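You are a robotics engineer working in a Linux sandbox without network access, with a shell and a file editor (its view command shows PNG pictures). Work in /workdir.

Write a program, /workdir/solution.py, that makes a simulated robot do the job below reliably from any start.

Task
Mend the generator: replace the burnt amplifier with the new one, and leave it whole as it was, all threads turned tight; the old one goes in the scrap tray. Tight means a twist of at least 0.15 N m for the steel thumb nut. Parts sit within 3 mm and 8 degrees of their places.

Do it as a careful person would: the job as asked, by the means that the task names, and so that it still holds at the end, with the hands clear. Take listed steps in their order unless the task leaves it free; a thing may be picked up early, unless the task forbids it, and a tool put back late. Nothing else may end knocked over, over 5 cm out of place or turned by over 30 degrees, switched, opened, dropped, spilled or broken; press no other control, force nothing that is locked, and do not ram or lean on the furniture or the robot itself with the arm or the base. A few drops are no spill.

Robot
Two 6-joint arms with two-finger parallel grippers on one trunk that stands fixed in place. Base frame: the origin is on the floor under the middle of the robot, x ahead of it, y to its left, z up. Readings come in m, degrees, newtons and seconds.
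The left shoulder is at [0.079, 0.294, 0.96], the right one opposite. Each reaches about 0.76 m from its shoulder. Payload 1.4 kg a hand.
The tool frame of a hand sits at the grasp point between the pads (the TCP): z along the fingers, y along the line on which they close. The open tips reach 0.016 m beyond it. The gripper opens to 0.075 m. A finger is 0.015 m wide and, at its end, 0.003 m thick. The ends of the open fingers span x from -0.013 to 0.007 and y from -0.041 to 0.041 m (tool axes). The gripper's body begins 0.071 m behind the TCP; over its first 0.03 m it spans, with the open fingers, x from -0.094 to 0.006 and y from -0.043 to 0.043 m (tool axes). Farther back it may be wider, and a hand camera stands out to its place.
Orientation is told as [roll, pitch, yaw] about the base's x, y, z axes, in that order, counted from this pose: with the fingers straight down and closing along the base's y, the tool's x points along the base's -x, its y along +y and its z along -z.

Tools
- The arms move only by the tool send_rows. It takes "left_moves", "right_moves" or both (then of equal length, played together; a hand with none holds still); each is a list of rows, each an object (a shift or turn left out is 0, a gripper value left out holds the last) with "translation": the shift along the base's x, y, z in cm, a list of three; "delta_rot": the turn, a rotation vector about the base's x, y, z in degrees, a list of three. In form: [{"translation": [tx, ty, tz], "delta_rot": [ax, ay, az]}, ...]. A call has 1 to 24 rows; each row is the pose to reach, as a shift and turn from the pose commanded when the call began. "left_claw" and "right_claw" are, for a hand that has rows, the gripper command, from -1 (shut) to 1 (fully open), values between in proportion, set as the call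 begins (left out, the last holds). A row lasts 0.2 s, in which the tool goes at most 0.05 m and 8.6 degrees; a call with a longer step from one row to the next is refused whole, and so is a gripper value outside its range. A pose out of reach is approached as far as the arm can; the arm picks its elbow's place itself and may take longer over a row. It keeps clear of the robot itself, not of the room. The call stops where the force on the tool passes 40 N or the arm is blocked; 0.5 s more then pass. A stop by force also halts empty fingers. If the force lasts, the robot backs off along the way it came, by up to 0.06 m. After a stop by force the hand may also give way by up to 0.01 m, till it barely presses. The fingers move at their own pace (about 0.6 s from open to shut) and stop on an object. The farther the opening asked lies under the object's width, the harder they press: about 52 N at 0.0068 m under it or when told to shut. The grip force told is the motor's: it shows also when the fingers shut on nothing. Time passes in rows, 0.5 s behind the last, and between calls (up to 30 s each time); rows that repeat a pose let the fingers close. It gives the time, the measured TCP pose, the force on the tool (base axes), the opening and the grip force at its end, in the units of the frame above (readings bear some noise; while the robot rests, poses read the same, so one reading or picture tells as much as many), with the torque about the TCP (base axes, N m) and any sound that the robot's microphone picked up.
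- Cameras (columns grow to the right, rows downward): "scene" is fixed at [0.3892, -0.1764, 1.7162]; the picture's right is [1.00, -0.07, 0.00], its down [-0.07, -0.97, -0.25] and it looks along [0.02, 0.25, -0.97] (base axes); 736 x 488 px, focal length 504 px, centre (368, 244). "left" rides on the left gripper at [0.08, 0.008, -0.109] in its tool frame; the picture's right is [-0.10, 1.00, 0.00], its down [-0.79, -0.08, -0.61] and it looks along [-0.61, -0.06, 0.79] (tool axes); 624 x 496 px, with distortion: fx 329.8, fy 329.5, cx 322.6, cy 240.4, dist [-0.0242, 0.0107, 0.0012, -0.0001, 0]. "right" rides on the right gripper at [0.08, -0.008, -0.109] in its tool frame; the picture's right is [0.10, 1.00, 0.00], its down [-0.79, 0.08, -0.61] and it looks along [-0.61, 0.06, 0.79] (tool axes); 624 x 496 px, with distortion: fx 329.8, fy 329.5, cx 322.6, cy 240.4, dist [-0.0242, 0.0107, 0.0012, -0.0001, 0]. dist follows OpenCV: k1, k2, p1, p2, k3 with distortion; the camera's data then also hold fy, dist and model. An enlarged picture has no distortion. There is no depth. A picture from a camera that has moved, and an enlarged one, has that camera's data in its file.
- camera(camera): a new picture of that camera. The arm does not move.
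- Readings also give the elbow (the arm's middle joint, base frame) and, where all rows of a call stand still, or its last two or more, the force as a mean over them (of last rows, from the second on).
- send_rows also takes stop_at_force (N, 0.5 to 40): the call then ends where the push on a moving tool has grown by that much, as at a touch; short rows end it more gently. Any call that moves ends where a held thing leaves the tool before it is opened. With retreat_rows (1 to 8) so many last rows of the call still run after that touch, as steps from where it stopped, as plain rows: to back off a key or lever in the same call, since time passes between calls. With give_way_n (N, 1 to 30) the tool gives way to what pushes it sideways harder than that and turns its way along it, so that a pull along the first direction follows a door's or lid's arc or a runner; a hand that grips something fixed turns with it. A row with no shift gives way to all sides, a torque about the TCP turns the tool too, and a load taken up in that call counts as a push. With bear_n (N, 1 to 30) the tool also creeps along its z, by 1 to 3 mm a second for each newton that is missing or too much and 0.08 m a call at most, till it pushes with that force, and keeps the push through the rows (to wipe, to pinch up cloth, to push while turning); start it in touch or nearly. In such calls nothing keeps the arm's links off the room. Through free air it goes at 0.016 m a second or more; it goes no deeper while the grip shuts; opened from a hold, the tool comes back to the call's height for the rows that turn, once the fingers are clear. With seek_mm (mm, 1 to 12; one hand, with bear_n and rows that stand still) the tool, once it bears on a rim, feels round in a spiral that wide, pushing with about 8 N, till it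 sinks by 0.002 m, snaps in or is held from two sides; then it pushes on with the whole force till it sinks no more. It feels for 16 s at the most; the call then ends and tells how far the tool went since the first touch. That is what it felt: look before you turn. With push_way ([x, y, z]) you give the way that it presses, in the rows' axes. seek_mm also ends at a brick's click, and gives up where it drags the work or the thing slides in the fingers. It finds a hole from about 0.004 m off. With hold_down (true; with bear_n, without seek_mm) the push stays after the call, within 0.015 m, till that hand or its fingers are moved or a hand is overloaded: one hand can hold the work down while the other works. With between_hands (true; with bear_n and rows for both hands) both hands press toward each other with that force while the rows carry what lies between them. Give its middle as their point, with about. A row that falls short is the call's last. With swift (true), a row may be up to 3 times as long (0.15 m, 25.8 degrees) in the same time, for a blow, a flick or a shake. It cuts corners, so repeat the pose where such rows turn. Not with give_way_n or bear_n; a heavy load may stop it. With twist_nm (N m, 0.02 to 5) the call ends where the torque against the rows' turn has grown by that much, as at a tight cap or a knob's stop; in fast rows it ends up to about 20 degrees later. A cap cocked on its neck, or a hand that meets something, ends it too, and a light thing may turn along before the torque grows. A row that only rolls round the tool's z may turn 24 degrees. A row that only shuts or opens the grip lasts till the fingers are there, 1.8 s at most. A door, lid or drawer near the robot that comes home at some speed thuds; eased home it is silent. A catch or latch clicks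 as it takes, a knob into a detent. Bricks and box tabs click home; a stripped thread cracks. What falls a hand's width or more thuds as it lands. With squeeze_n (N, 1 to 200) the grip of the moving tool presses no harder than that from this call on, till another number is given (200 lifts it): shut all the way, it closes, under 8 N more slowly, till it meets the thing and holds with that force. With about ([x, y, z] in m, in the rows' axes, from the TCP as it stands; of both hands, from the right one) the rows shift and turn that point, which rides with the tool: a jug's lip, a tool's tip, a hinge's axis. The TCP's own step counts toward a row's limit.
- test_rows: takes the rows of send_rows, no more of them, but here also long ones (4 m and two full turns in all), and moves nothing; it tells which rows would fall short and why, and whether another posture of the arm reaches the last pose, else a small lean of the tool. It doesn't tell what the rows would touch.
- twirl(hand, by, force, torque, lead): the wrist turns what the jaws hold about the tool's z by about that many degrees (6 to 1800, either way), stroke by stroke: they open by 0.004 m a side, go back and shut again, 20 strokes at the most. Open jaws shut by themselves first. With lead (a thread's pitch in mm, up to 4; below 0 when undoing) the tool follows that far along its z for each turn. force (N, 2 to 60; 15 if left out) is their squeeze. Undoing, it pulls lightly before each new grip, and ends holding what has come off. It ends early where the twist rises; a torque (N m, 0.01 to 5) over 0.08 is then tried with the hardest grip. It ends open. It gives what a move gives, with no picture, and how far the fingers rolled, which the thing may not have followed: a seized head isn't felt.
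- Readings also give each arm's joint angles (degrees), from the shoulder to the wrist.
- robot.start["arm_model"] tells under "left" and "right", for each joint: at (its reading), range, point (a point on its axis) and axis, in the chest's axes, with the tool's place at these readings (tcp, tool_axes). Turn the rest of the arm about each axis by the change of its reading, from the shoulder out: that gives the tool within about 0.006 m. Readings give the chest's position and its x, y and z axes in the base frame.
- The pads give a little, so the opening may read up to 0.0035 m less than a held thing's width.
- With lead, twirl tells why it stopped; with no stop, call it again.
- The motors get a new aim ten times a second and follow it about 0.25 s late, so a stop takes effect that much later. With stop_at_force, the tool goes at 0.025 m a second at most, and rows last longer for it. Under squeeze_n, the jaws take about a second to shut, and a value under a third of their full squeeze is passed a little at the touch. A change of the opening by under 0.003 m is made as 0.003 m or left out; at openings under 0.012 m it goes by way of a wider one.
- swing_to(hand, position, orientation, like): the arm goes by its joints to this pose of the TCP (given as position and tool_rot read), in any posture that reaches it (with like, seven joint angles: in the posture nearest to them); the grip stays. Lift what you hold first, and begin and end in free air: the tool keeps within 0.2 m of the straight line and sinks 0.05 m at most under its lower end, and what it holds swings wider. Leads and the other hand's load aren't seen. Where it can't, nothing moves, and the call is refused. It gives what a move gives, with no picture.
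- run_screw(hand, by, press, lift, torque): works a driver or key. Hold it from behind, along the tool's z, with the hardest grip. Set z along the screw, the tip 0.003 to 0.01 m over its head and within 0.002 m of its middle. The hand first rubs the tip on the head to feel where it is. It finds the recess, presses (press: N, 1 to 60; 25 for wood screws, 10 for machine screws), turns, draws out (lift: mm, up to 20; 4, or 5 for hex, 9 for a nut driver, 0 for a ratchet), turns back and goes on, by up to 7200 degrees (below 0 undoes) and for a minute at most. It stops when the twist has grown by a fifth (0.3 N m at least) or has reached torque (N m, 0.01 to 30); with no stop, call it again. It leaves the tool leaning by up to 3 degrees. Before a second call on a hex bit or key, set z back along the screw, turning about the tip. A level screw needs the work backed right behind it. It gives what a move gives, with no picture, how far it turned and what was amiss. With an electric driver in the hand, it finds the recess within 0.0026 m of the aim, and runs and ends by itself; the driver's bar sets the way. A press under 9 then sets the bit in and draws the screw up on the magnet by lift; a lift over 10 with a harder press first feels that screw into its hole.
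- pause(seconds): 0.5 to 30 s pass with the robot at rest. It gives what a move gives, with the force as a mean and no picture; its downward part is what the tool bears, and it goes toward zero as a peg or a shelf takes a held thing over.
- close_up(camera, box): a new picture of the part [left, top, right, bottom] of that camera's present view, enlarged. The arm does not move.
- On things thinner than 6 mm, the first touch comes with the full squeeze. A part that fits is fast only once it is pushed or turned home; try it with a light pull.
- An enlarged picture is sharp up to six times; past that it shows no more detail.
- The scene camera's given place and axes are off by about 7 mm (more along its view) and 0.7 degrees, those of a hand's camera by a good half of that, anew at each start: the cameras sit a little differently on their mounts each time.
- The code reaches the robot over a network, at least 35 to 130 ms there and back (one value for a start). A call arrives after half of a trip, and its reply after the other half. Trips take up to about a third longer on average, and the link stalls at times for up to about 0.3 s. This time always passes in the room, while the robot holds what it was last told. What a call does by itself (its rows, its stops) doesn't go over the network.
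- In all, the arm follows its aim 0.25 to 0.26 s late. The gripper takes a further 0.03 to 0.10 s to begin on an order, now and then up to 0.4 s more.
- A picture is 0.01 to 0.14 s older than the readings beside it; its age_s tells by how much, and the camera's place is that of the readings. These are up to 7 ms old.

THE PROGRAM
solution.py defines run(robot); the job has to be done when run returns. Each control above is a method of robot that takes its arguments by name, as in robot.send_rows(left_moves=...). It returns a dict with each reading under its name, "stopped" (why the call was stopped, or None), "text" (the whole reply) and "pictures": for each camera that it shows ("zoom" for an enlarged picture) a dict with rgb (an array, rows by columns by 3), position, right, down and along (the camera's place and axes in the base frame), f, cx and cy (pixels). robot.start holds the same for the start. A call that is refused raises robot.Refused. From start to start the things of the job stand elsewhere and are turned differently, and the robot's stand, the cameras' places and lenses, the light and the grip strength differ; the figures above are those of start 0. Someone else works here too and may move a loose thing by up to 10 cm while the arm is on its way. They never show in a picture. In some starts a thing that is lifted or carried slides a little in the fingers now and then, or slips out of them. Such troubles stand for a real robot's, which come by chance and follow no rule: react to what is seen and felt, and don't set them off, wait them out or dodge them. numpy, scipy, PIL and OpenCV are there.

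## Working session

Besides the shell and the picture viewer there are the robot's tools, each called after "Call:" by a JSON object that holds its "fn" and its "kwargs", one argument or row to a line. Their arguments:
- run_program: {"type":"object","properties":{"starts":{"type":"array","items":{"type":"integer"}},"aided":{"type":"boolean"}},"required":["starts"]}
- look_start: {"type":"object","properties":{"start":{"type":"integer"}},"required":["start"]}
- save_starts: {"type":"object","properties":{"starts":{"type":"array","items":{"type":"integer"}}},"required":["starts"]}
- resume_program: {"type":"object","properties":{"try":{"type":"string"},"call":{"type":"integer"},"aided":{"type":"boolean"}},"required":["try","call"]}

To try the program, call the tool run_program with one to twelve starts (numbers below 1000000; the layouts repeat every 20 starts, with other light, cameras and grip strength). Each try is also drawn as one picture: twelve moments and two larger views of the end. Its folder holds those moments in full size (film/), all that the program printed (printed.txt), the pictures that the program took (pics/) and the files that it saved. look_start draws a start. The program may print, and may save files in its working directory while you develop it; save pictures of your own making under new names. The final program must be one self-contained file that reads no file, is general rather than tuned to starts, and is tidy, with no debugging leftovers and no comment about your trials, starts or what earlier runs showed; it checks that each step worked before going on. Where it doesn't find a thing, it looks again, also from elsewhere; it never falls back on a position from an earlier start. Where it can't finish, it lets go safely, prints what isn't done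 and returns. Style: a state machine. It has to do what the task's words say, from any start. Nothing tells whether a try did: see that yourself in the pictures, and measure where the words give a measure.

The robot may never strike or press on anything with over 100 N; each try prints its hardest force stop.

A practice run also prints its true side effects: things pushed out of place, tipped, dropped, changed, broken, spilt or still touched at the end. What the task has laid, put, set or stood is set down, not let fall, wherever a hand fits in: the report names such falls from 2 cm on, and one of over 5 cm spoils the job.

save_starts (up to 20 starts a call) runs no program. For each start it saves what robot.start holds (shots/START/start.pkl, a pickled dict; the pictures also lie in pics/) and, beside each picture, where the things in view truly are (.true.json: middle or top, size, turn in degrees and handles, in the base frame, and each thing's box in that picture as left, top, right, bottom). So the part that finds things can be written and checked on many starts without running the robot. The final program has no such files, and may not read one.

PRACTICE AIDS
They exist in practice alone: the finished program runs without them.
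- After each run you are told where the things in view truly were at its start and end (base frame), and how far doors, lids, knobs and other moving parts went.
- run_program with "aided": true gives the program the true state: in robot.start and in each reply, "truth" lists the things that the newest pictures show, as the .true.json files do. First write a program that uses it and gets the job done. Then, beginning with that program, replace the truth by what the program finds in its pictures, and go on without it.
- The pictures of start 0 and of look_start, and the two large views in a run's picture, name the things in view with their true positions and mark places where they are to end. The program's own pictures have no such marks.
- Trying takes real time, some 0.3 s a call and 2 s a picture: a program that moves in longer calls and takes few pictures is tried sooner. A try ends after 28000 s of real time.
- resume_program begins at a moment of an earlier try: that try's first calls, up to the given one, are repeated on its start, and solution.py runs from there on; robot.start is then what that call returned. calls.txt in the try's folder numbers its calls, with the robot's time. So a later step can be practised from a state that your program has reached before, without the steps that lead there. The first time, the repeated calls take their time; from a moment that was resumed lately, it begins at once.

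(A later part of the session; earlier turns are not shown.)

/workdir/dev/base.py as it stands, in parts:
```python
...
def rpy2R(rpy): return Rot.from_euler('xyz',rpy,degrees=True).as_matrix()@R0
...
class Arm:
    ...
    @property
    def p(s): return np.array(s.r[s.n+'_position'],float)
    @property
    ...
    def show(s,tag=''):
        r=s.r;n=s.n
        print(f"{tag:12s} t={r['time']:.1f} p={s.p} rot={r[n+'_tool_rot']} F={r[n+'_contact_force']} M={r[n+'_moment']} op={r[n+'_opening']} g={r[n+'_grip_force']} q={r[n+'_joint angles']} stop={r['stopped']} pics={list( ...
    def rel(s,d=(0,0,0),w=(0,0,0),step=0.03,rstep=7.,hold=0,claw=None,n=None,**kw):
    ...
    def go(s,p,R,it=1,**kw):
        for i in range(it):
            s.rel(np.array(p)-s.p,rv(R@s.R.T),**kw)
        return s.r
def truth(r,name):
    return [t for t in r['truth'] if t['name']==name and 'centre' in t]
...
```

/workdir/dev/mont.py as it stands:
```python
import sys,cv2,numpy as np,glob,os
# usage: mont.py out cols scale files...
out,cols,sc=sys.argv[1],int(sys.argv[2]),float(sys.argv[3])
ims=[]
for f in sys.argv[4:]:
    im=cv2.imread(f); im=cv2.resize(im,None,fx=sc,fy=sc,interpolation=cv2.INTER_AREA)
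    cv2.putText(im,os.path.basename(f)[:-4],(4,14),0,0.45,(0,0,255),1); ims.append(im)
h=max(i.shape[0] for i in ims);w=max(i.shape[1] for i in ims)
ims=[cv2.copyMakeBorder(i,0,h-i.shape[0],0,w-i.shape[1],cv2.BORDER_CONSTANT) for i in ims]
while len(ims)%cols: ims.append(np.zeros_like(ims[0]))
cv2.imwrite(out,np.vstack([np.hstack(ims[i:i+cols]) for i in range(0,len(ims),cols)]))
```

View /workdir/view/z.png

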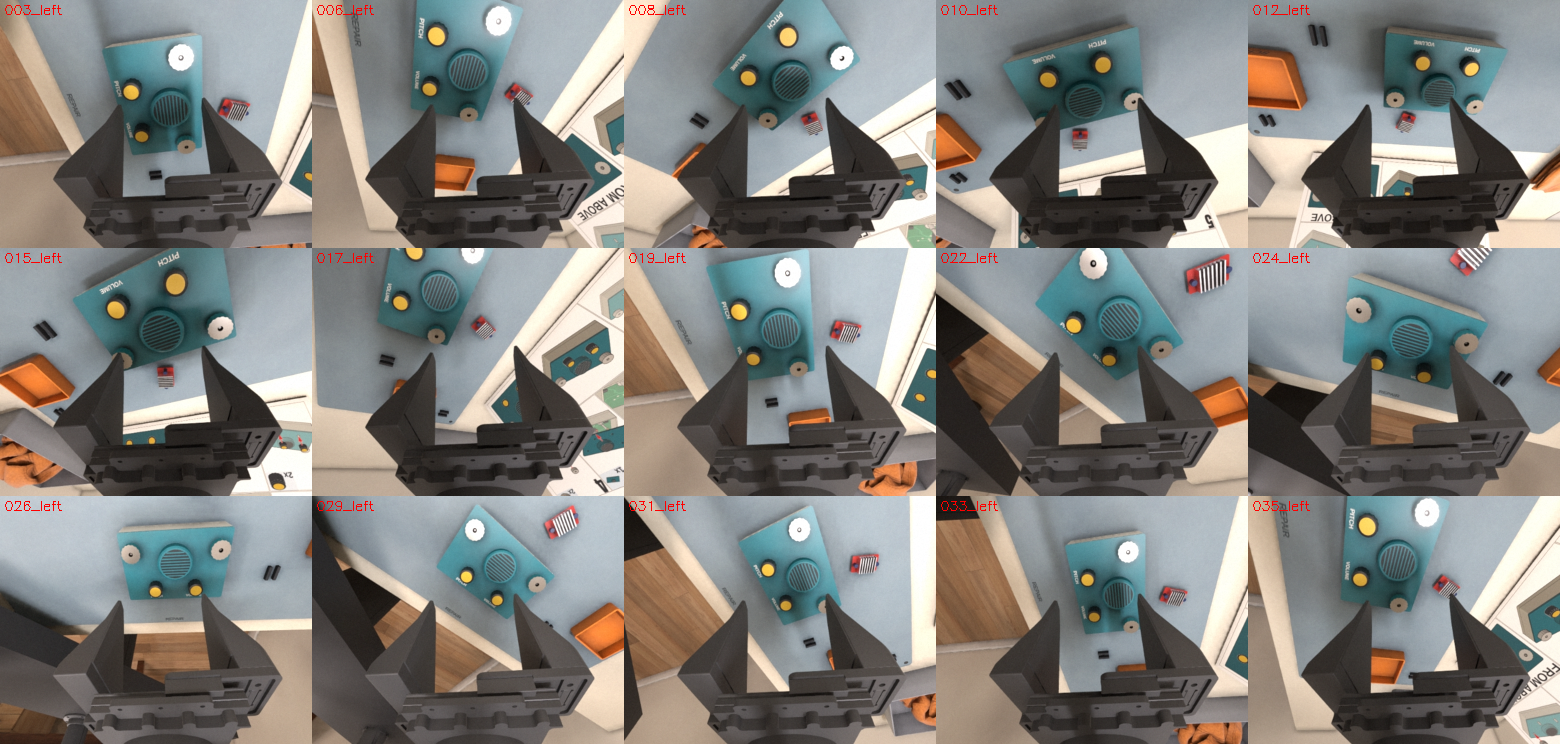

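```bash
cd /workdir && python3 - <<'EOF'
import cv2,pickle,numpy as np
am,tr,data=pickle.load(open('runs/004_start18/cal.pkl','rb'))
a=data[5][1]['rgb'][0:300,130:500,::-1]
am,tr,data=pickle.load(open('runs/004_start15/cal.pkl','rb'))
b=data[9][1]['rgb'][0:300,160:530,::-1]
cv2.imwrite('view/z.png',np.hstack([cv2.resize(x,None,fx=2,fy=2,interpolation=cv2.INTER_CUBIC) for x in (a,b)]))
import json
for i in range(20):
    for c in ['scene','left']:
        for t in json.load(open(f'shots/{i}/pics/000_{c}.true.json'))['things']:
            if 'centre' in t and t['name'] in('generator cover','amplifier','steel thumb nut','ribbed knob','generator case','scrap tray','repair work board'):
                globals().setdefault('S',set()).add((t['name'],tuple(t['size']),tuple(t['foot_top_z'])))
print(S)
EOF
```

```text
{('steel thumb nut', (0.025, 0.025, 0.014), (0.785, 0.799)), ('ribbed knob', (0.022, 0.022, 0.016), (0.786, 0.802)), ('repair work board', (0.68, 0.32, 0.014), (0.74, 0.754)), ('amplifier', (0.04, 0.026, 0.021), (0.746, 0.767)), ('scrap tray', (0.096, 0.086, 0.024), (0.746, 0.77)), ('generator case', (0.15, 0.104, 0.051), (0.746, 0.797)), ('generator cover', (0.15, 0.104, 0.017), (0.782, 0.799))}
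```

View /workdir/view/z.png

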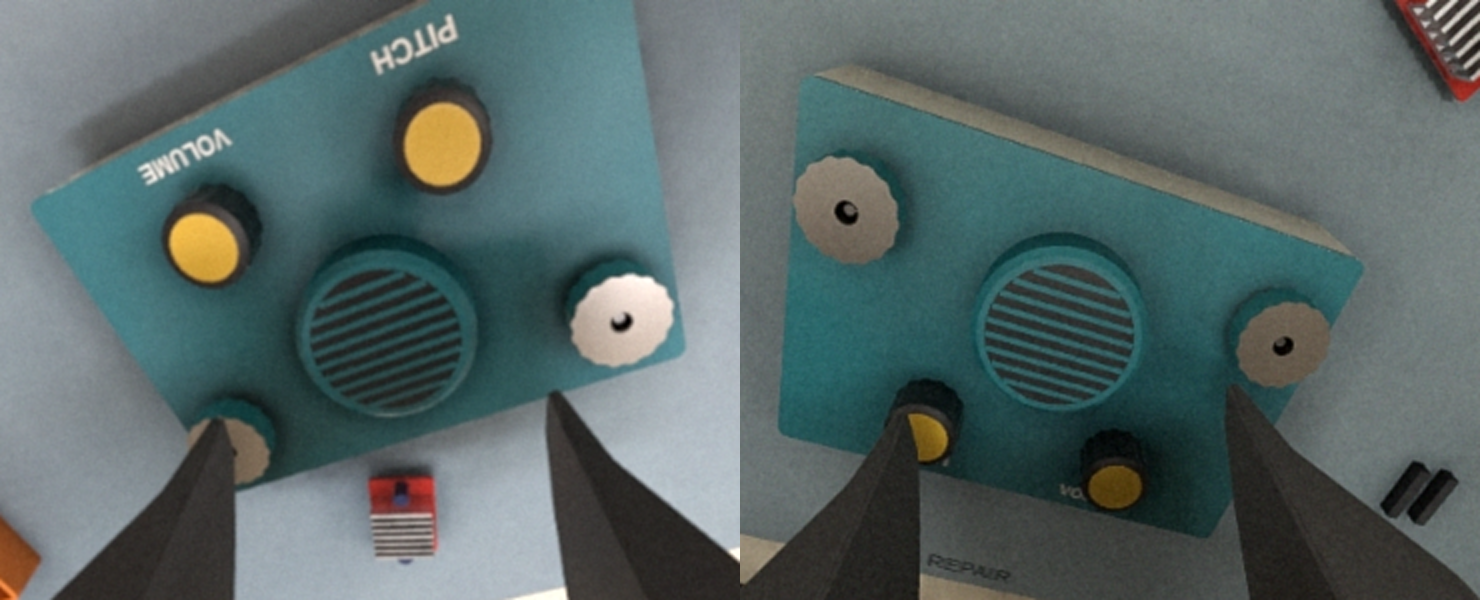

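```bash
cd /workdir && cat > dev/vis.py <<'EOF'
import numpy as np, cv2
from scipy.spatial.transform import Rotation as Rot
def T_of(R,p):
    T=np.eye(4);T[:3,:3]=R;T[:3,3]=p;return T
def inv(T):
    return T_of(T[:3,:3].T,-T[:3,:3].T@T[:3,3])
def app(T,P): return P@T[:3,:3].T+T[:3,3]
def Rz(a): return Rot.from_euler('z',a,degrees=True).as_matrix()
def se3(x): return T_of(Rot.from_rotvec(x[3:]).as_matrix(),x[:3])
class Pic:
    def __init__(s,d):
        s.rgb=np.asarray(d['rgb']); s.f=d['f']; s.fy=d.get('fy',d['f']); s.cx=d['cx']; s.cy=d['cy']
        s.dist=np.array(d.get('dist',np.zeros(5)),float)
        U,_,Vt=np.linalg.svd(np.column_stack([d['right'],d['down'],d['along']]))
        s.T=T_of(U@Vt,d['position']); s.h,s.w=s.rgb.shape[:2]
        s.img=cv2.GaussianBlur(s.rgb.astype(np.float32),(0,0),0.7)
    def px(s,P):
        z=np.maximum(P[...,2],1e-3);x=P[...,0]/z;y=P[...,1]/z;r2=np.minimum(x*x+y*y,2.5)
        k1,k2,p1,p2,k3=s.dist; k=1+r2*(k1+r2*(k2+r2*k3))
        xd=x*k+2*p1*x*y+p2*(r2+2*x*x); yd=y*k+p1*(r2+2*y*y)+2*p2*x*y
        return np.stack([s.f*xd+s.cx-0.5,s.fy*yd+s.cy-0.5],-1)
    def ray(s,uv):
        K=np.array([[s.f,0,s.cx-0.5],[0,s.fy,s.cy-0.5],[0,0,1]])
        n=cv2.undistortPoints(np.array(uv,float).reshape(-1,1,2),K,s.dist).reshape(-1,2)
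        return np.c_[n,np.ones(len(n))]
def circle(c,r,n=32):
    a=np.arange(n)*2*np.pi/n; N=np.c_[np.cos(a),np.sin(a),0*a]
    return np.array(c)+r*N,N
def segment(a,b,N,n):
    t=(np.arange(n)+.5)/n
    return np.array(a)+t[:,None]*(np.array(b)-a),np.tile(N,(n,1)).astype(float)
def edges(pic,Tco,P,N,W,reach):
    """P,N model points and outward normals; W: colour weights (inside higher), or zeros for any"""
    Pc=app(Tco,P); uv=pic.px(Pc)
    Tn=np.cross([0,0,1.],N)
    t=pic.px(app(Tco,P+1e-4*Tn))-uv; t/=np.linalg.norm(t,axis=1)[:,None]+1e-12
    n=np.c_[t[:,1],-t[:,0]]
    o=pic.px(app(Tco,P+1e-4*N))-uv
    n*=np.sign((n*o).sum(1))[:,None]
    s=np.arange(-reach-2,reach+2.01,0.5)
    prof=0
    for k in (-1.5,0,1.5):
        g=(uv[:,None]+s[None,:,None]*n[:,None]+k*t[:,None]).astype(np.float32)
        prof=prof+cv2.remap(pic.img,g[...,0],g[...,1],cv2.INTER_LINEAR,borderMode=cv2.BORDER_REPLICATE)/3
    d=prof[:,:-4]-prof[:,4:]; s=s[2:-2]
    signed=np.abs(W).sum(1)>0
    g=np.where(signed[:,None],(d*W[:,None]).sum(2),np.linalg.norm(d,axis=2)/1.7)
    peak=np.zeros(g.shape,bool); peak[:,1:-1]=(g[:,1:-1]>=g[:,:-2])&(g[:,1:-1]>g[:,2:])
    sc=np.where(peak,g*np.exp(-0.5*(s/reach)**2),0)
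    i=np.clip(sc.argmax(1),2,len(s)-3); j=np.arange(len(P))
    a,b,c=g[j,i-2],g[j,i],g[j,i+2]
    off=s[i]+np.clip(0.5*(a-c)/np.minimum(a-2*b+c,-1e-6),-1,1)
    ok=(sc.max(1)>4)&(uv[:,0]>3)&(uv[:,0]<pic.w-4)&(uv[:,1]>3)&(uv[:,1]<pic.h-4)&(Pc[:,2]>0.02)
    return uv+off[:,None]*n,n,ok,b
def fit(pic,Tco,model,reaches,prior=(0.02,0.2),mask=None):
    T0=Tco.copy(); x=np.zeros(6)
    Lam=np.diag(1/np.array([prior[0]]*3+[prior[1]]*3)**2)
    for reach in reaches:
        P,N,W,tag=model(inv(Tco)[:3,3])
        q,n,ok,st=edges(pic,Tco,P,N,W,reach)
        if mask is not None:
            qi=np.clip(np.round(q).astype(int),0,[pic.w-1,pic.h-1]); ok&=~mask[qi[:,1],qi[:,0]]
        for it in range(4):
            res=lambda x:((pic.px(app(T0@se3(x),P))-q)*n).sum(1)
            r=res(x); J=np.column_stack([(res(x+1e-6*e)-r)/1e-6 for e in np.eye(6)])
            c=max(0.6,reach/(2+it))
            w=ok/(1+(r/c)**2)**2
            H=J.T@(J*w[:,None])+Lam
            x=x-np.linalg.solve(H,J.T@(w*r)+Lam@x)
        Tco=T0@se3(x)
    return Tco,dict(P=P,N=N,q=q,n=n,ok=ok,r=res(x),tag=tag,H=H)
def draw(pic,Tco,info,sc=2):
    im=cv2.resize(pic.rgb[...,::-1],None,fx=sc,fy=sc,interpolation=cv2.INTER_CUBIC)
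    uv=pic.px(app(Tco,info['P']))
    for u,ok,r in zip(uv,info['ok'],info['r']):
        if abs(u).max()<5000: cv2.circle(im,tuple(np.round(((u+.5)*sc-.5)*16).astype(int)),20,(0,255,0) if ok and abs(r)<1 else (0,0,255),-1,cv2.LINE_AA,4)
    return im
EOF
cat > dev/c1.py <<'EOF'
import sys,pickle; sys.path.insert(0,'dev')
from vis import *
np.set_printoptions(precision=3,suppress=True,linewidth=200)
TEAL=np.array([-1,.6,.4]);YEL=np.array([.5,.5,-1.]);ANY=np.zeros(3)
G=dict(ku=.030,kv=-.028,kr=.0078,kz=.056,nu=.058,nv=.028,nr=.012,nz=.053,sv=.014,sr=.018,sz=.053)
def model(eye,g=G):
    out=[]
    for N,h,L in (((1,0,0),.075,.048),((-1,0,0),.075,.048),((0,1,0),.052,.071),((0,-1,0),.052,.071)):
        N=np.array(N,float);t=np.cross([0,0,1],N)
        z=.036 if eye@N>h else .039
        out.append((*segment(N*h-t*L+[0,0,z],N*h+t*L+[0,0,z],N,int(L*500)),TEAL,'edge'))
    for s in(-1,1):
        out.append((*circle((s*g['ku'],g['kv'],g['kz']),g['kr'],24),YEL,'knob'))
        out.append((*circle((s*g['nu'],g['nv'],g['nz']),g['nr'],32),ANY,'nut'))
    out.append((*circle((0,g['sv'],g['sz']),g['sr'],40),-TEAL,'spk'))
    return np.vstack([o[0] for o in out]),np.vstack([o[1] for o in out]),np.vstack([np.tile(o[2],(len(o[0]),1)) for o in out]),np.concatenate([[o[3]]*len(o[0]) for o in out])
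def init(pic,Tg):
    im=pic.img; Y=(im[...,0]>1.9*im[...,2])&(im[...,1]>1.5*im[...,2])&(im[...,1]>0.68*im[...,0])&(im[...,0]>50)
    n,lab,st,cen=cv2.connectedComponentsWithStats(Y.astype(np.uint8))
    Tco=inv(pic.T)@Tg
    K=app(Tco,np.array([[-.03,-.028,.056],[.03,-.028,.056]])); uv=pic.px(K)
    c=cen[1:][st[1:,4]>60]
    if not len(c): return Tco
    d=np.linalg.norm(uv[:,None]-c[None],axis=2); i,j=np.unravel_index(d.argmin(),d.shape)
    a=K[i]/np.linalg.norm(K[i]); b=pic.ray(c[j])[0]; b/=np.linalg.norm(b)
    return T_of(Rot.from_rotvec(np.cross(a,b)).as_matrix(),0)@Tco
if __name__=='__main__':
  ALL={}
  for run in ['004_start0','004_start15','004_start18']:
    am,tr,data=pickle.load(open(f'runs/{run}/cal.pkl','rb'))
    Tg=T_of(Rz(-45),[.4066,.0884,.746]); ims=[]; out=[]
    for r,d in data:
        pic=Pic(d); T,info=fit(pic,init(pic,Tg),model,[14,10,6,4,3,2])
        good=info['ok']&(abs(info['r'])<1)
        Tc=Tg@inv(T)
        print(run,good.sum(),f"{np.sqrt(np.mean(info['r'][good]**2)):.2f}",(Tc[:3,3]-pic.T[:3,3])*1000,Rot.from_matrix(Tc[:3,:3]@pic.T[:3,:3].T).as_rotvec(degrees=True)) if run=='004_start0' else 0
        ims.append(draw(pic,T,info,1)); out.append((r,d,T,info))
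    ALL[run]=(am,out)
    cv2.imwrite(f'view/{run}.png',np.vstack([np.hstack([im[:330,100:560] for im in ims[i:i+4]]) for i in (0,4,8)]))
  pickle.dump(ALL,open('dev/cal1.pkl','wb'))
EOF
python3 dev/c1.py
```

```text
004_start0 197 0.41 [-6.409 -9.017 -9.314] [ 0.374 -4.1   -1.562]
004_start0 165 0.41 [ -7.203  -9.228 -10.99 ] [ 0.42  -4.322 -1.892]
004_start0 179 0.38 [ -7.313  -7.944 -12.259] [ 0.703 -4.236 -2.033]
004_start0 182 0.39 [ -6.523  -7.832 -10.781] [ 0.818 -3.746 -1.997]
004_start0 189 0.43 [-6.159 -5.201 -7.347] [ 0.31  -3.969 -1.579]
004_start0 171 0.51 [ -4.773  -7.191 -10.195] [ 0.959 -3.9   -1.733]
004_start0 121 0.36 [ -4.279  -9.041 -10.087] [ 1.091 -3.674 -1.21 ]
004_start0 164 0.41 [-6.032 -9.107 -8.477] [ 0.559 -4.052 -1.279]
004_start0 159 0.42 [ -6.143 -10.544  -4.006] [ 0.359 -4.065 -1.468]
004_start0 195 0.44 [ -6.823 -10.416  -0.069] [ 0.262 -3.757 -1.5  ]
004_start0 222 0.39 [ -8.43  -12.268   3.682] [ 0.477 -4.081 -1.703]
004_start0 209 0.43 [ -8.126 -10.274  -3.999] [-0.139 -4.192 -1.646]
004_start0 192 0.40 [ -8.723 -10.764  -7.469] [ 0.054 -4.27  -1.883]
004_start0 205 0.40 [ -7.511  -9.798 -10.071] [ 0.211 -4.262 -2.076]
004_start0 159 0.42 [ -7.243  -9.033 -10.572] [ 0.429 -4.196 -1.854]
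004_start0 198 0.39 [ -7.171  -7.727 -12.042] [ 0.515 -4.133 -2.018]
004_start0 179 0.45 [ -5.466  -6.331 -10.431] [ 0.942 -3.503 -2.025]
004_start0 176 0.42 [-6.395 -7.61  -8.846] [ 1.166 -3.78  -1.802]
004_start0 153 0.45 [ -5.872  -5.215 -11.286] [ 0.462 -3.797 -2.025]
004_start0 198 0.40 [ -5.148  -7.683 -11.711] [ 0.898 -4.369 -1.433]
004_start0 193 0.45 [-6.859 -9.652 -8.192] [ 0.78  -4.164 -1.432]
004_start0 197 0.41 [ -6.58  -10.106  -2.754] [ 0.681 -3.894 -1.203]
004_start0 223 0.42 [ -6.712 -11.25    0.247] [ 0.545 -3.709 -1.596]
004_start0 218 0.41 [ -7.674 -10.457   2.91 ] [ 0.39  -4.092 -1.463]
004_start0 215 0.42 [ -6.271 -12.271   1.336] [ 0.909 -3.981 -1.454]
004_start0 139 0.34 [ -4.865 -10.62   -6.096] [ 0.567 -4.137 -1.399]
```

View /workdir/view/004_start0.png

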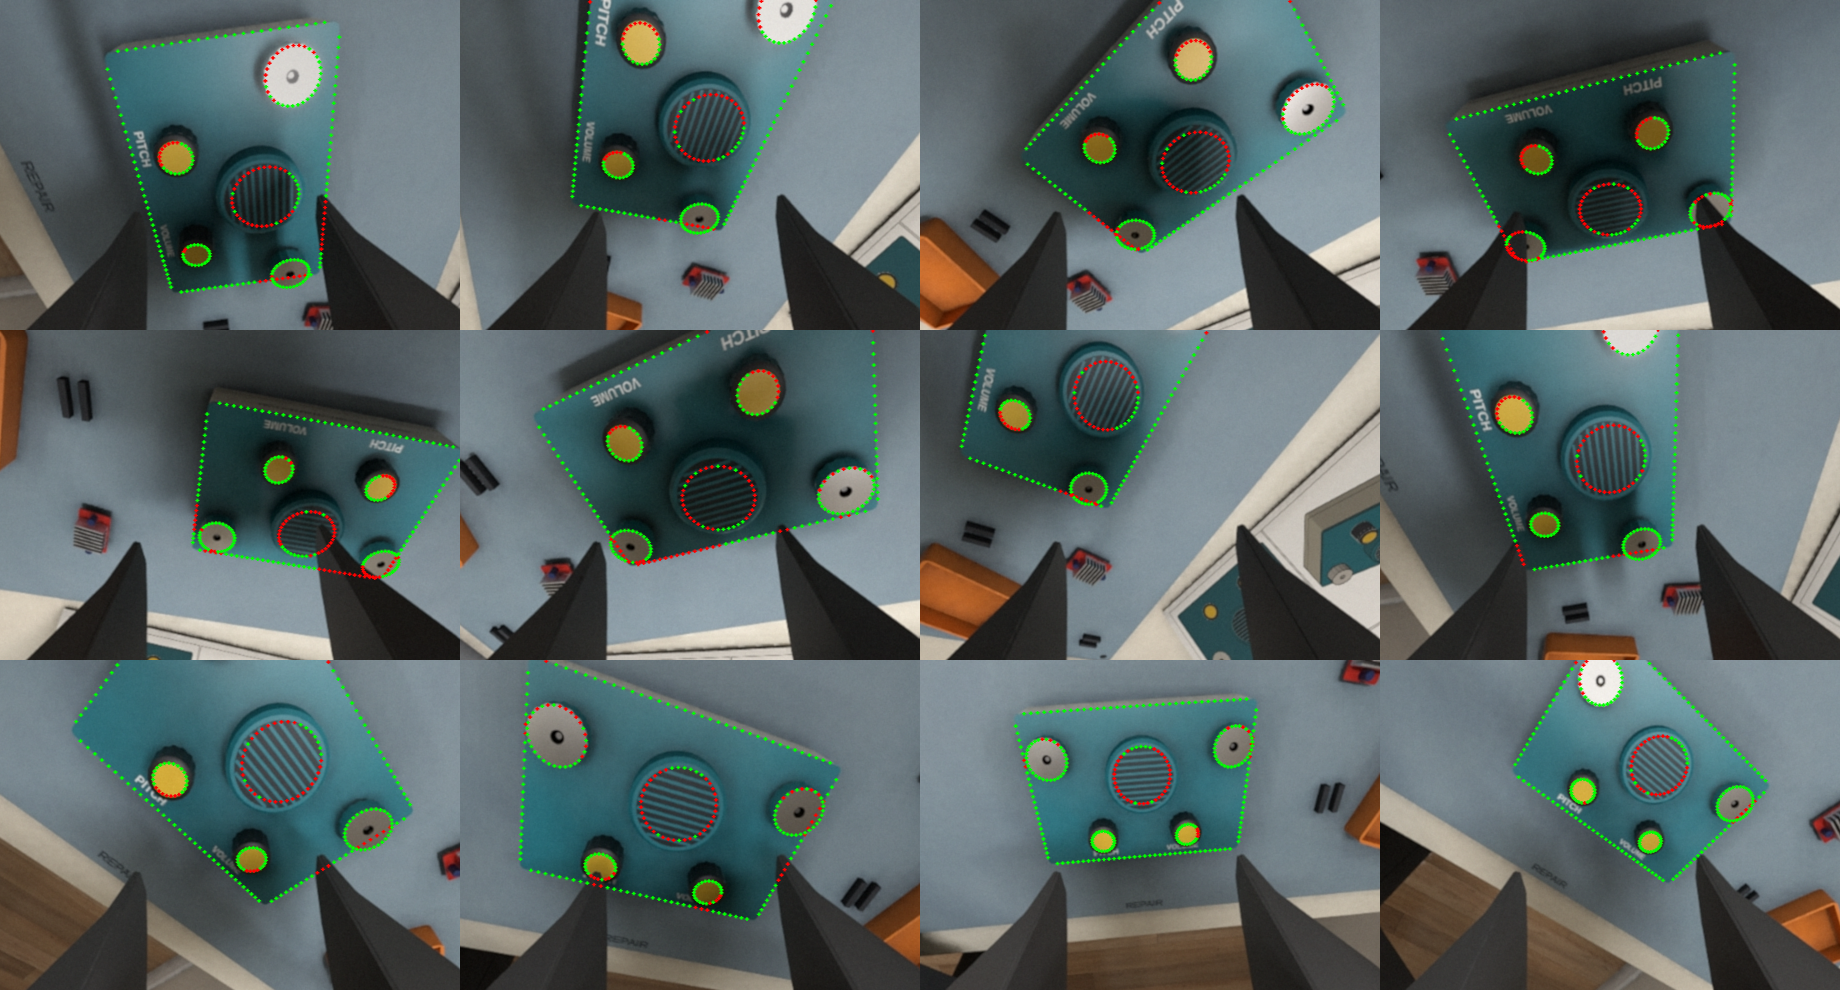

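```bash
cd /workdir && cat > dev/c2.py <<'EOF'
import sys,pickle; sys.path.insert(0,'dev')
from c1 import *
from scipy.optimize import least_squares
ALL=pickle.load(open('dev/cal1.pkl','rb'))
G['sr']=.0195;G['kr']=.0082
def model2(eye,g):
    out=[]
    for N,h,L in (((1,0,0),.075,.048),((-1,0,0),.075,.048),((0,1,0),g['hv'],.071),((0,-1,0),g['hv'],.071)):
        N=np.array(N,float);t=np.cross([0,0,1],N)
        z=g['cb'] if eye@N>h else .039
        out.append((*segment(N*h-t*L+[0,0,z],N*h+t*L+[0,0,z],N,int(L*500)),TEAL,'edge'))
    for s in(-1,1):
        out.append((*circle((s*g['ku'],g['kv'],g['kz']),g['kr'],24),YEL,'knob'))
        out.append((*circle((s*g['nu'],g['nv'],g['nz']),g['nr'],32),ANY,'nut'))
        out.append((*circle((s*g['nu'],g['nv'],g['nz']),g['hr'],12),-np.ones(3)/3,'hole'))
    out.append((*circle((0,g['sv'],g['sz']),g['sr'],40),-np.array([-.3,.7,.6]),'spk'))
    return np.vstack([o[0] for o in out]),np.vstack([o[1] for o in out]),np.vstack([np.tile(o[2],(len(o[0]),1)) for o in out]),np.concatenate([[o[3]]*len(o[0]) for o in out])
G.update(hv=.052,cb=.036,hr=.0026)
keys=list(G)
for run,(am,out) in ALL.items():
  g=dict(G)
  pics=[Pic(o[1]) for o in out]; Ts=[o[2] for o in out]
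  for rep in range(3):
    infos=[]
    for i,p in enumerate(pics):
        Ts[i],inf=fit(p,Ts[i],lambda e:model2(e,g),[3,2]); infos.append(inf)
    # Schur step on geometry
    H=np.eye(len(keys))*1e2;b=np.zeros(len(keys));rr=[]
    for p,T,inf in zip(pics,Ts,infos):
        eye=inv(T)[:3,3]
        f=lambda gg,x:((p.px(app(T@se3(x),model2(eye,gg)[0]))-inf['q'])*inf['n']).sum(1)
        z=np.zeros(6);r=f(g,z);w=inf['ok']/(1+(r/.8)**2)**2
        A=np.column_stack([(f(g,1e-6*e)-r)/1e-6 for e in np.eye(6)])
        B=np.column_stack([(f({**g,k:g[k]+1e-6},z)-r)/1e-6 for k in keys])
        AA=np.linalg.inv(A.T@(A*w[:,None]));AB=A.T@(B*w[:,None])
        H+=B.T@(B*w[:,None])-AB.T@AA@AB; b+=B.T@(w*r)-AB.T@AA@(A.T@(w*r)); rr+=list(r[inf['ok']&(abs(r)<1)])
    for k,d in zip(keys,-np.linalg.solve(H,b)): g[k]+=d
  print(run,{k:round(float(v)*1000,2) for k,v in g.items()},np.std(rr),len(rr))
  ALL[run]=(am,[(o[0],o[1],T,inf) for o,T,inf in zip(out,Ts,infos)])
pickle.dump(ALL,open('dev/cal2.pkl','wb'))
EOF
python3 dev/c2.py
cat > dev/c3.py <<'EOF'
import sys,pickle; sys.path.insert(0,'dev')
from vis import *
from base import rpy2R
from scipy.optimize import least_squares
np.set_printoptions(precision=2,suppress=True,linewidth=200)
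ALL=pickle.load(open('dev/cal2.pkl','rb'))
IDX=[0,1,3,4,5,6]
def about(p,a,ang):
    R=Rot.from_rotvec(np.array(a)/np.linalg.norm(a)*ang).as_matrix(); return T_of(R,p-R@p)
def fk(m,q):
    T=np.eye(4);ax=[]
    for i in IDX:
        p=np.array(m['point'][i])+[0,0,.96];a=np.array(m['axis'][i])
        ax.append((app(T,p),T[:3,:3]@a)); T=T@about(p,a,np.radians(q[i]-m['at'][i]))
    return T@T_of(np.array(m['tool_axes']).T,np.array(m['tcp'])+[0,0,.96]),ax
for run,(am,out) in ALL.items():
    m=am['left']; D=[]; qprev=m['at']
    for r,d,T,inf in out:
        q=r['left_joint angles'];Tf,ax=fk(m,q); Tr=T_of(rpy2R(r['left_tool_rot']),r['left_position'])
        D.append((ax,Pic(d).T,T,np.sign(np.array(q)-qprev)[IDX],Tr,Tf,q)); qprev=q
    print(run,'fk err mm',np.abs([d[4][:3,3]-d[5][:3,3] for d in D]).max(0)*1000)
    Tg=T_of(Rz(-45),[.4066,.0884,.746])
    def res(x,mode):
        o=[]
        for ax,Tc,T,sg,Tr,_,q in D:
            dq=x[:6].copy()
            if mode>=1: dq+=x[12:18]*sg
            if mode>=2:
                for j in (1,2,3): dq[j]+=x[17+j]*np.cross(Tr[:3,3]-ax[j][0],[0,0,-1])@ax[j][1]/0.3
            E=np.eye(4)
            for (p,a),e in zip(ax,dq): E=E@about(p,a,np.radians(e))
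            Tp=E@Tc@se3(x[6:12]*[.001,.001,.001,.01745,.01745,.01745]); Tm=Tg@inv(T)
            tcp=app(inv(Tc),Tr[:3,3])
            o.append(np.r_[(app(Tp,tcp)-app(Tm,tcp))*1000,Rot.from_matrix(Tp[:3,:3]@Tm[:3,:3].T).as_rotvec(degrees=True)*3])
        return np.r_[np.ravel(o),x[:6]/10,x[6:9]/10,x[9:12]/1,x[12:]/3]
    for mode in (0,1,2):
        s=least_squares(res,np.zeros(21),args=(mode,))
        o=s.fun[:len(D)*6].reshape(-1,6)/[1,1,1,3,3,3]
        print(' dq',s.x[:6],'cam',s.x[6:12],'play',s.x[12:18],'sag',s.x[18:],'rms',o.std(0))
EOF
python3 dev/c3.py
```

```text
004_start0 {'ku': 30.02, 'kv': -28.0, 'kr': 8.14, 'kz': 56.44, 'nu': 58.0, 'nv': 28.03, 'nr': 12.32, 'nz': 52.98, 'sv': 12.91, 'sr': 19.64, 'sz': 53.19, 'hv': 51.99, 'cb': 37.69, 'hr': 2.52} 0.2557921166276754 5820
004_start15 {'ku': 30.01, 'kv': -28.01, 'kr': 8.06, 'kz': 56.3, 'nu': 58.01, 'nv': 28.0, 'nr': 12.29, 'nz': 52.92, 'sv': 13.21, 'sr': 19.45, 'sz': 53.25, 'hv': 52.01, 'cb': 37.56, 'hr': 2.61} 0.241806190324696 6187
004_start18 {'ku': 30.04, 'kv': -28.03, 'kr': 8.15, 'kz': 56.24, 'nu': 58.05, 'nv': 28.04, 'nr': 12.39, 'nz': 52.8, 'sv': 12.65, 'sr': 19.73, 'sz': 53.07, 'hv': 51.97, 'cb': 37.18, 'hr': 2.5} 0.2600350247231433 6337
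004_start0 fk err mm [0.48 0.53 0.42]
 dq [ 1.89 -2.35  2.89 -3.63  2.4   0.2 ] cam [-1.53 -3.    7.16  0.19 -0.03  0.03] play [0. 0. 0. 0. 0. 0.] sag [0. 0. 0.] rms [1.08 1.4  1.06 0.15 0.12 0.22]
 dq [ 1.89 -2.5   3.   -3.59  2.43  0.22] cam [-1.53 -2.93  8.12  0.19 -0.08  0.02] play [-0.17 -0.05 -0.15 -0.06 -0.1  -0.04] sag [0. 0. 0.] rms [0.91 1.   0.96 0.16 0.1  0.04]
 dq [ 1.9  -5.11  4.76 -3.07  2.43  0.22] cam [-1.51 -3.98  9.69  0.2  -0.09  0.  ] play [-0.18 -0.04 -0.06 -0.01 -0.1  -0.03] sag [ 1.9  -2.66  2.14] rms [0.91 0.98 0.45 0.13 0.11 0.04]
004_start15 fk err mm [0.53 0.49 0.65]
 dq [ 0.67  0.63  0.15 -0.64  1.74 -1.85] cam [ -1.14   4.88 -16.95   0.37   0.14   0.15] play [0. 0. 0. 0. 0. 0.] sag [0. 0. 0.] rms [0.7  0.98 0.52 0.11 0.11 0.2 ]
 dq [ 0.68  0.51  0.08 -0.45  1.74 -1.83] cam [ -1.     4.62 -15.74   0.38   0.14   0.16] play [-0.18 -0.03  0.03 -0.   -0.08 -0.03] sag [0. 0. 0.] rms [0.3  0.38 0.38 0.07 0.11 0.04]
 dq [ 0.68  0.32 -0.11 -0.17  1.73 -1.83] cam [ -0.99   3.94 -14.98   0.41   0.15   0.16] play [-0.18 -0.04  0.01 -0.02 -0.08 -0.03] sag [0.1  0.04 0.94] rms [0.26 0.37 0.39 0.06 0.09 0.04]
004_start18 fk err mm [0.39 0.49 0.59]
 dq [-0.23  3.09 -2.72  2.4   1.61 -2.6 ] cam [ -0.21   3.37 -14.32  -0.38  -0.18  -0.12] play [0. 0. 0. 0. 0. 0.] sag [0. 0. 0.] rms [1.21 1.28 1.36 0.12 0.16 0.2 ]
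 dq [-0.21  3.01 -2.94  2.69  1.59 -2.56] cam [  0.06   2.88 -12.91  -0.35  -0.17  -0.08] play [-0.19 -0.04  0.15  0.01 -0.04 -0.04] sag [0. 0. 0.] rms [0.7  0.88 0.95 0.11 0.15 0.05]
 dq [-0.2   4.87 -4.94  2.82  1.58 -2.57] cam [  0.05   2.27 -12.52  -0.31  -0.14  -0.07] play [-0.18 -0.03  0.09 -0.04 -0.05 -0.04] sag [-1.43  2.48 -0.42] rms [0.54 0.85 0.56 0.12 0.14 0.05]
```

```bash
cd /workdir && cat > dev/e3.py <<'EOF'
def zoom(robot,cam,P,half):
    p=robot.start['pictures'][cam]
    d=np.array(P)-p['position']; z=d@p['along']
    u=p['cx']+p['f']*(d@p['right'])/z; v=p['cy']+p['f']*(d@p['down'])/z; h=p['f']*half/z
    return robot.close_up(camera=cam,box=[int(u-1.5*h),int(v-h),int(u+1.5*h),int(v+h)])
def run(robot):
    L=Arm(robot,'left');Rr=Arm(robot,'right')
    c=np.array(truth(robot.start,'generator cover')[0]['centre'])
    Rr.rel((-0.03,-0.17,0.0))
    zoom(robot,'scene',c,0.06)
    zoom(robot,'scene',truth(robot.start,'amplifier')[0]['centre'],0.03)
    L.go([0.33,0.13,0.80],rpy2R([0,0,-100]),it=2); L.show()
    zoom(robot,'scene',L.p+[0,0,0.04],0.09)
    robot.close_up(camera='left',box=[205,180,285,244])
    robot.close_up(camera='left',box=[385,170,465,234])
    L.rel(claw=-0.9,n=3); L.show()
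    robot.close_up(camera='left',box=[290,170,370,234])
EOF
cat dev/base.py dev/e3.py > solution.py
```

```text
(no output)
```

Call:
{"fn": "run_program", "kwargs": {
  "starts": [5],
  "aided": true
}}

```text
start 5: the program ran to its end; ended at 8 s after 10 calls; force stops 0; side effects: none; picture: runs/005_start5/film.png
truly, at the start (base frame, m): generator cover middle [0.407, 0.018, 0.79], turned -45.0 degrees; amplifier middle [0.464, -0.147, 0.756], turned -36.0 degrees; steel thumb nut middle [0.385, 0.078, 0.792], turned -45.0 degrees; steel thumb nut middle [0.467, -0.004, 0.792], turned -45.0 degrees; ribbed knob middle [0.366, 0.019, 0.794], turned -45.0 degrees; ribbed knob middle [0.408, -0.023, 0.794], turned -45.0 degrees; scrap tray top [0.615, -0.134, 0.75], turned 135.0 degrees; generator case middle [0.407, 0.018, 0.771], turned -45.0 degrees; repair work board middle [0.421, 0.032, 0.747], turned -45.0 degrees; generator leaflet middle [0.619, 0.282, 0.873], turned -41.0 degrees; scrap tray middle [0.615, -0.134, 0.758], turned -45.0 degrees; folded club t-shirt middle [0.232, 0.496, 0.771], turned -44.0 degrees; folded club t-shirt middle [0.235, 0.506, 0.75], turned -46.0 degrees
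truly, at the end (base frame, m): generator cover middle [0.407, 0.018, 0.79], turned -45.0 degrees; amplifier middle [0.464, -0.147, 0.756], turned -36.0 degrees; steel thumb nut middle [0.385, 0.078, 0.792], turned -45.0 degrees; steel thumb nut middle [0.467, -0.004, 0.792], turned -45.0 degrees; ribbed knob middle [0.366, 0.019, 0.794], turned -45.0 degrees; ribbed knob middle [0.408, -0.023, 0.794], turned -45.0 degrees; scrap tray top [0.615, -0.134, 0.75], turned 135.0 degrees; generator case middle [0.407, 0.018, 0.771], turned -45.0 degrees; repair work board middle [0.421, 0.032, 0.747], turned -45.0 degrees; generator leaflet middle [0.619, 0.282, 0.873], turned -41.0 degrees; folded club t-shirt middle [0.232, 0.496, 0.771], turned -44.0 degrees; folded club t-shirt middle [0.235, 0.506, 0.75], turned -46.0 degrees; scrap tray middle [0.615, -0.134, 0.758], turned -45.0 degrees
```

```bash
cd /workdir && d=$(ls -d runs/* | tail -1); cat $d/log.txt; python3 dev/mont.py view/z.png 2 1 $d/pics/*zoom.png
```

```text
           t=6.3 p=[0.3299 0.1294 0.8   ] r=[0.1, -0.2, -100.0] F=[2.9, -1.6, 0.9] M=[0.0, 0.06, -0.01] op=0.075 g=0.1 
           t=8.1 p=[0.3284 0.1305 0.7984] r=[-0.1, 0.0, -100.4] F=[0.3, -0.4, -0.2] M=[-0.05, 0.04, 0.01] op=0.0041 g=0.0 
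```

View /workdir/view/z.png

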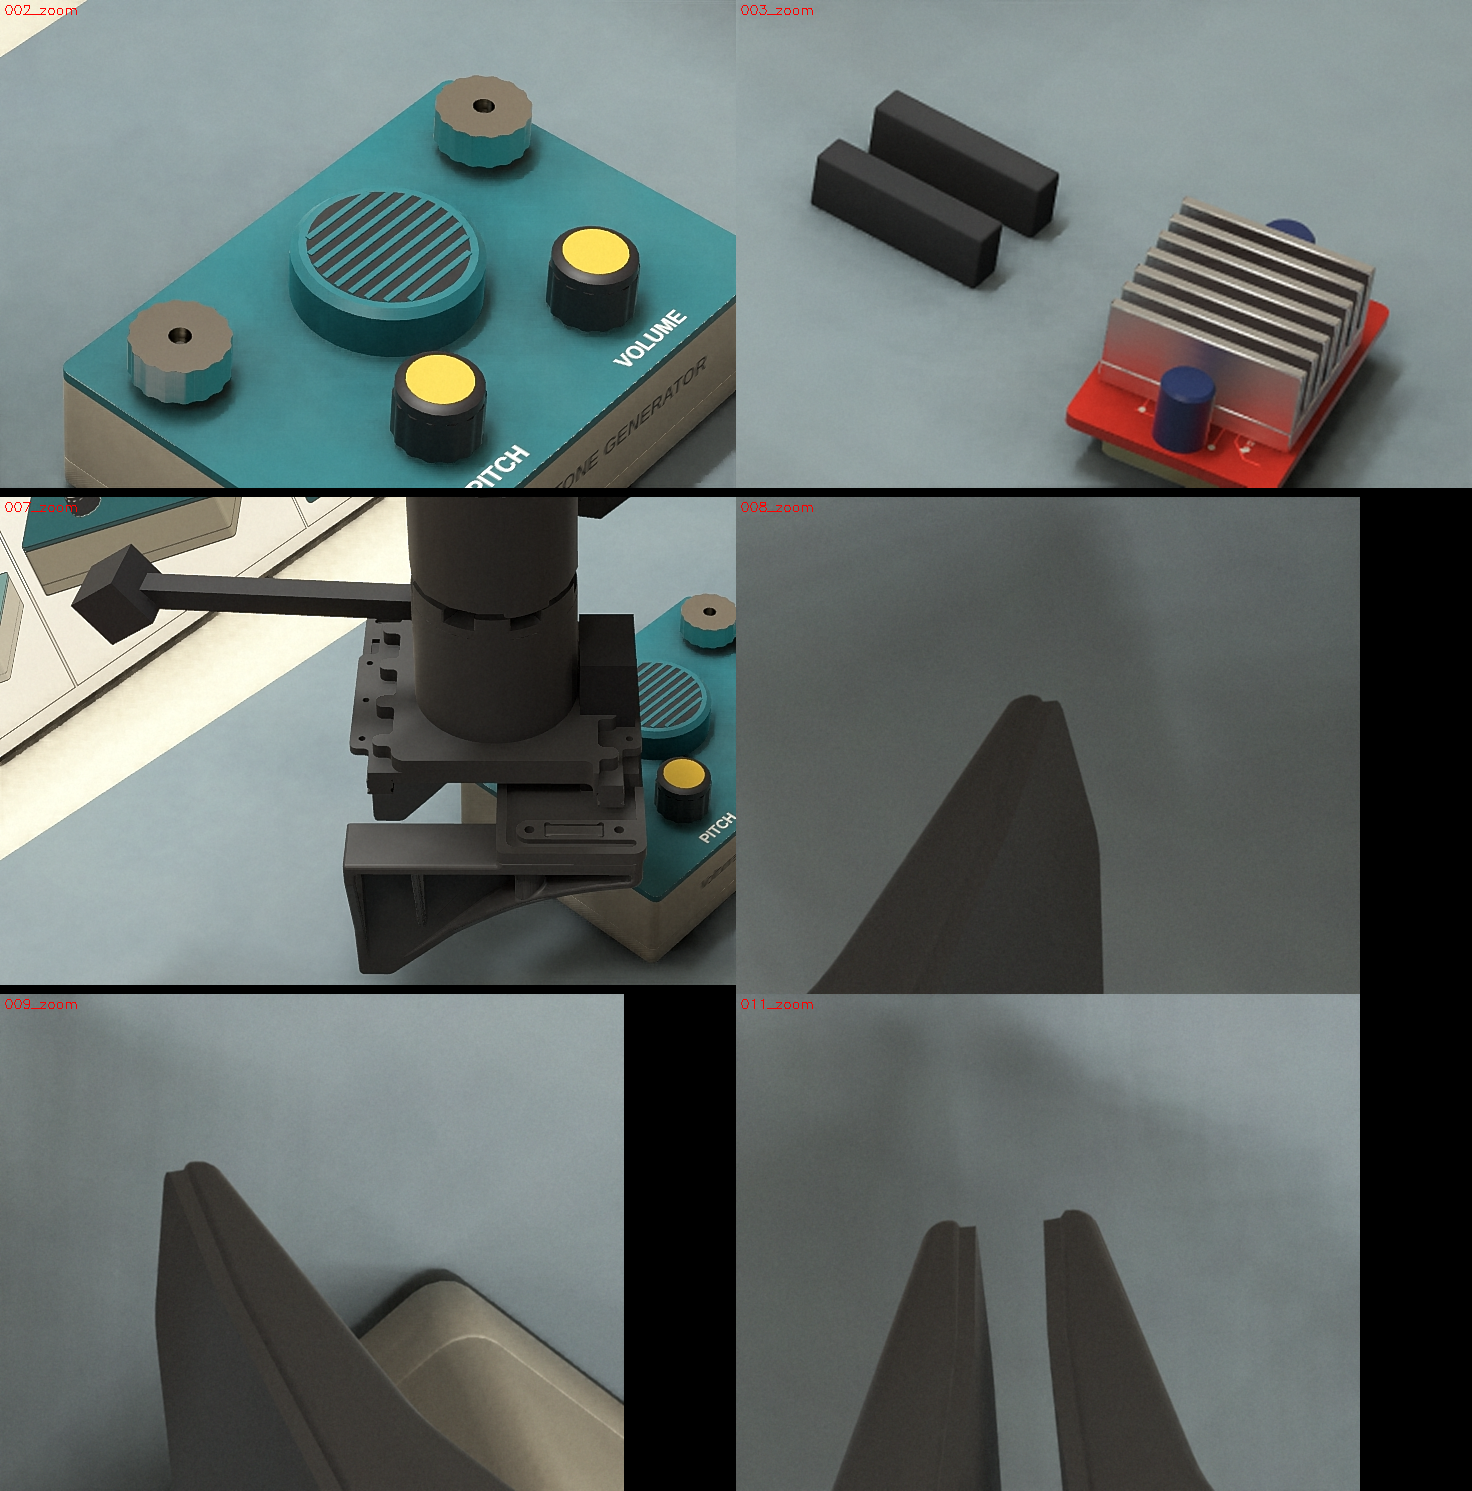

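```bash
cd /workdir && cat > dev/f1.py <<'EOF'
import sys,pickle,json; sys.path.insert(0,'dev')
from vis import *
from base import rpy2R
np.set_printoptions(precision=2,suppress=True,linewidth=200)
def load(f):
    d=json.load(open(f+'.json')); d['rgb']=cv2.imread(f+'.png')[...,::-1]; return Pic(d)
# nominal mount from all starts
for side in ('left','right'):
    X=[]
    for i in range(20):
        s=pickle.load(open(f'shots/{i}/start.pkl','rb'))
        X.append(inv(T_of(rpy2R(s[side+'_tool_rot']),s[side+'_position']))@Pic(s['pictures'][side]).T)
    X=np.array(X); print(side,X[:,:3,3].mean(0)*1000,X[:,:3,3].std(0)*1000,Rot.from_matrix(X[:,:3,:3]).as_rotvec(degrees=True).mean(0),Rot.from_matrix(X[:,:3,:3]).as_rotvec(degrees=True).std(0))
    print([ (round(pickle.load(open(f'shots/{i}/start.pkl','rb'))['pictures'][side]['f'])) for i in range(20)])
a=load('runs/005_start5/pics/008_zoom');b=load('runs/005_start5/pics/009_zoom')
Tt=T_of(rpy2R([0.1,-0.2,-100]),[0.3299,0.1294,0.8]); X=inv(Tt)@a.T
for n,u,v in [('A',(322,204),(166,178)),('B',(363,348),(156,316)),('O1',(274,207),(218,176))]:
    o1=X[:3,3];d1=X[:3,:3]@a.ray(u)[0]; M=np.array([1,-1,1]); o2=X[:3,3]*M;d2=X[:3,:3]@b.ray(v)[0]*M
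    t=np.linalg.lstsq(np.c_[d1,-d2],o2-o1,rcond=None)[0]
    print(n,(o1+t[0]*d1)*1000,(o2+t[1]*d2)*1000)
p=load('runs/003_start0/pics/006_left')
cv2.imwrite('view/z.png',cv2.resize(p.rgb[170:,60:,::-1],None,fx=2.5,fy=2.5,interpolation=cv2.INTER_CUBIC))
EOF
python3 dev/f1.py
```

```text
left [  79.97    7.75 -109.33] [0.53 0.22 0.65] [-28.45 -31.37  91.78] [0.07 0.05 0.05]
[330, 330, 330, 330, 330, 330, 330, 330, 330, 330, 330, 330, 330, 330, 330, 330, 330, 330, 330, 330]
right [  80.09   -7.76 -108.74] [0.46 0.46 0.19] [-30.58 -27.72  81.12] [0.07 0.05 0.07]
[330, 330, 330, 330, 330, 330, 330, 330, 330, 330, 330, 330, 330, 330, 330, 330, 330, 330, 330, 330]
A [ -3.75 -40.    32.73] [ -3.78 -40.    32.71]
B [-15.34 -40.    32.82] [-14.59 -40.06  33.31]
O1 [ -4.02 -43.39  33.32] [ -4.24 -43.39  33.19]
```

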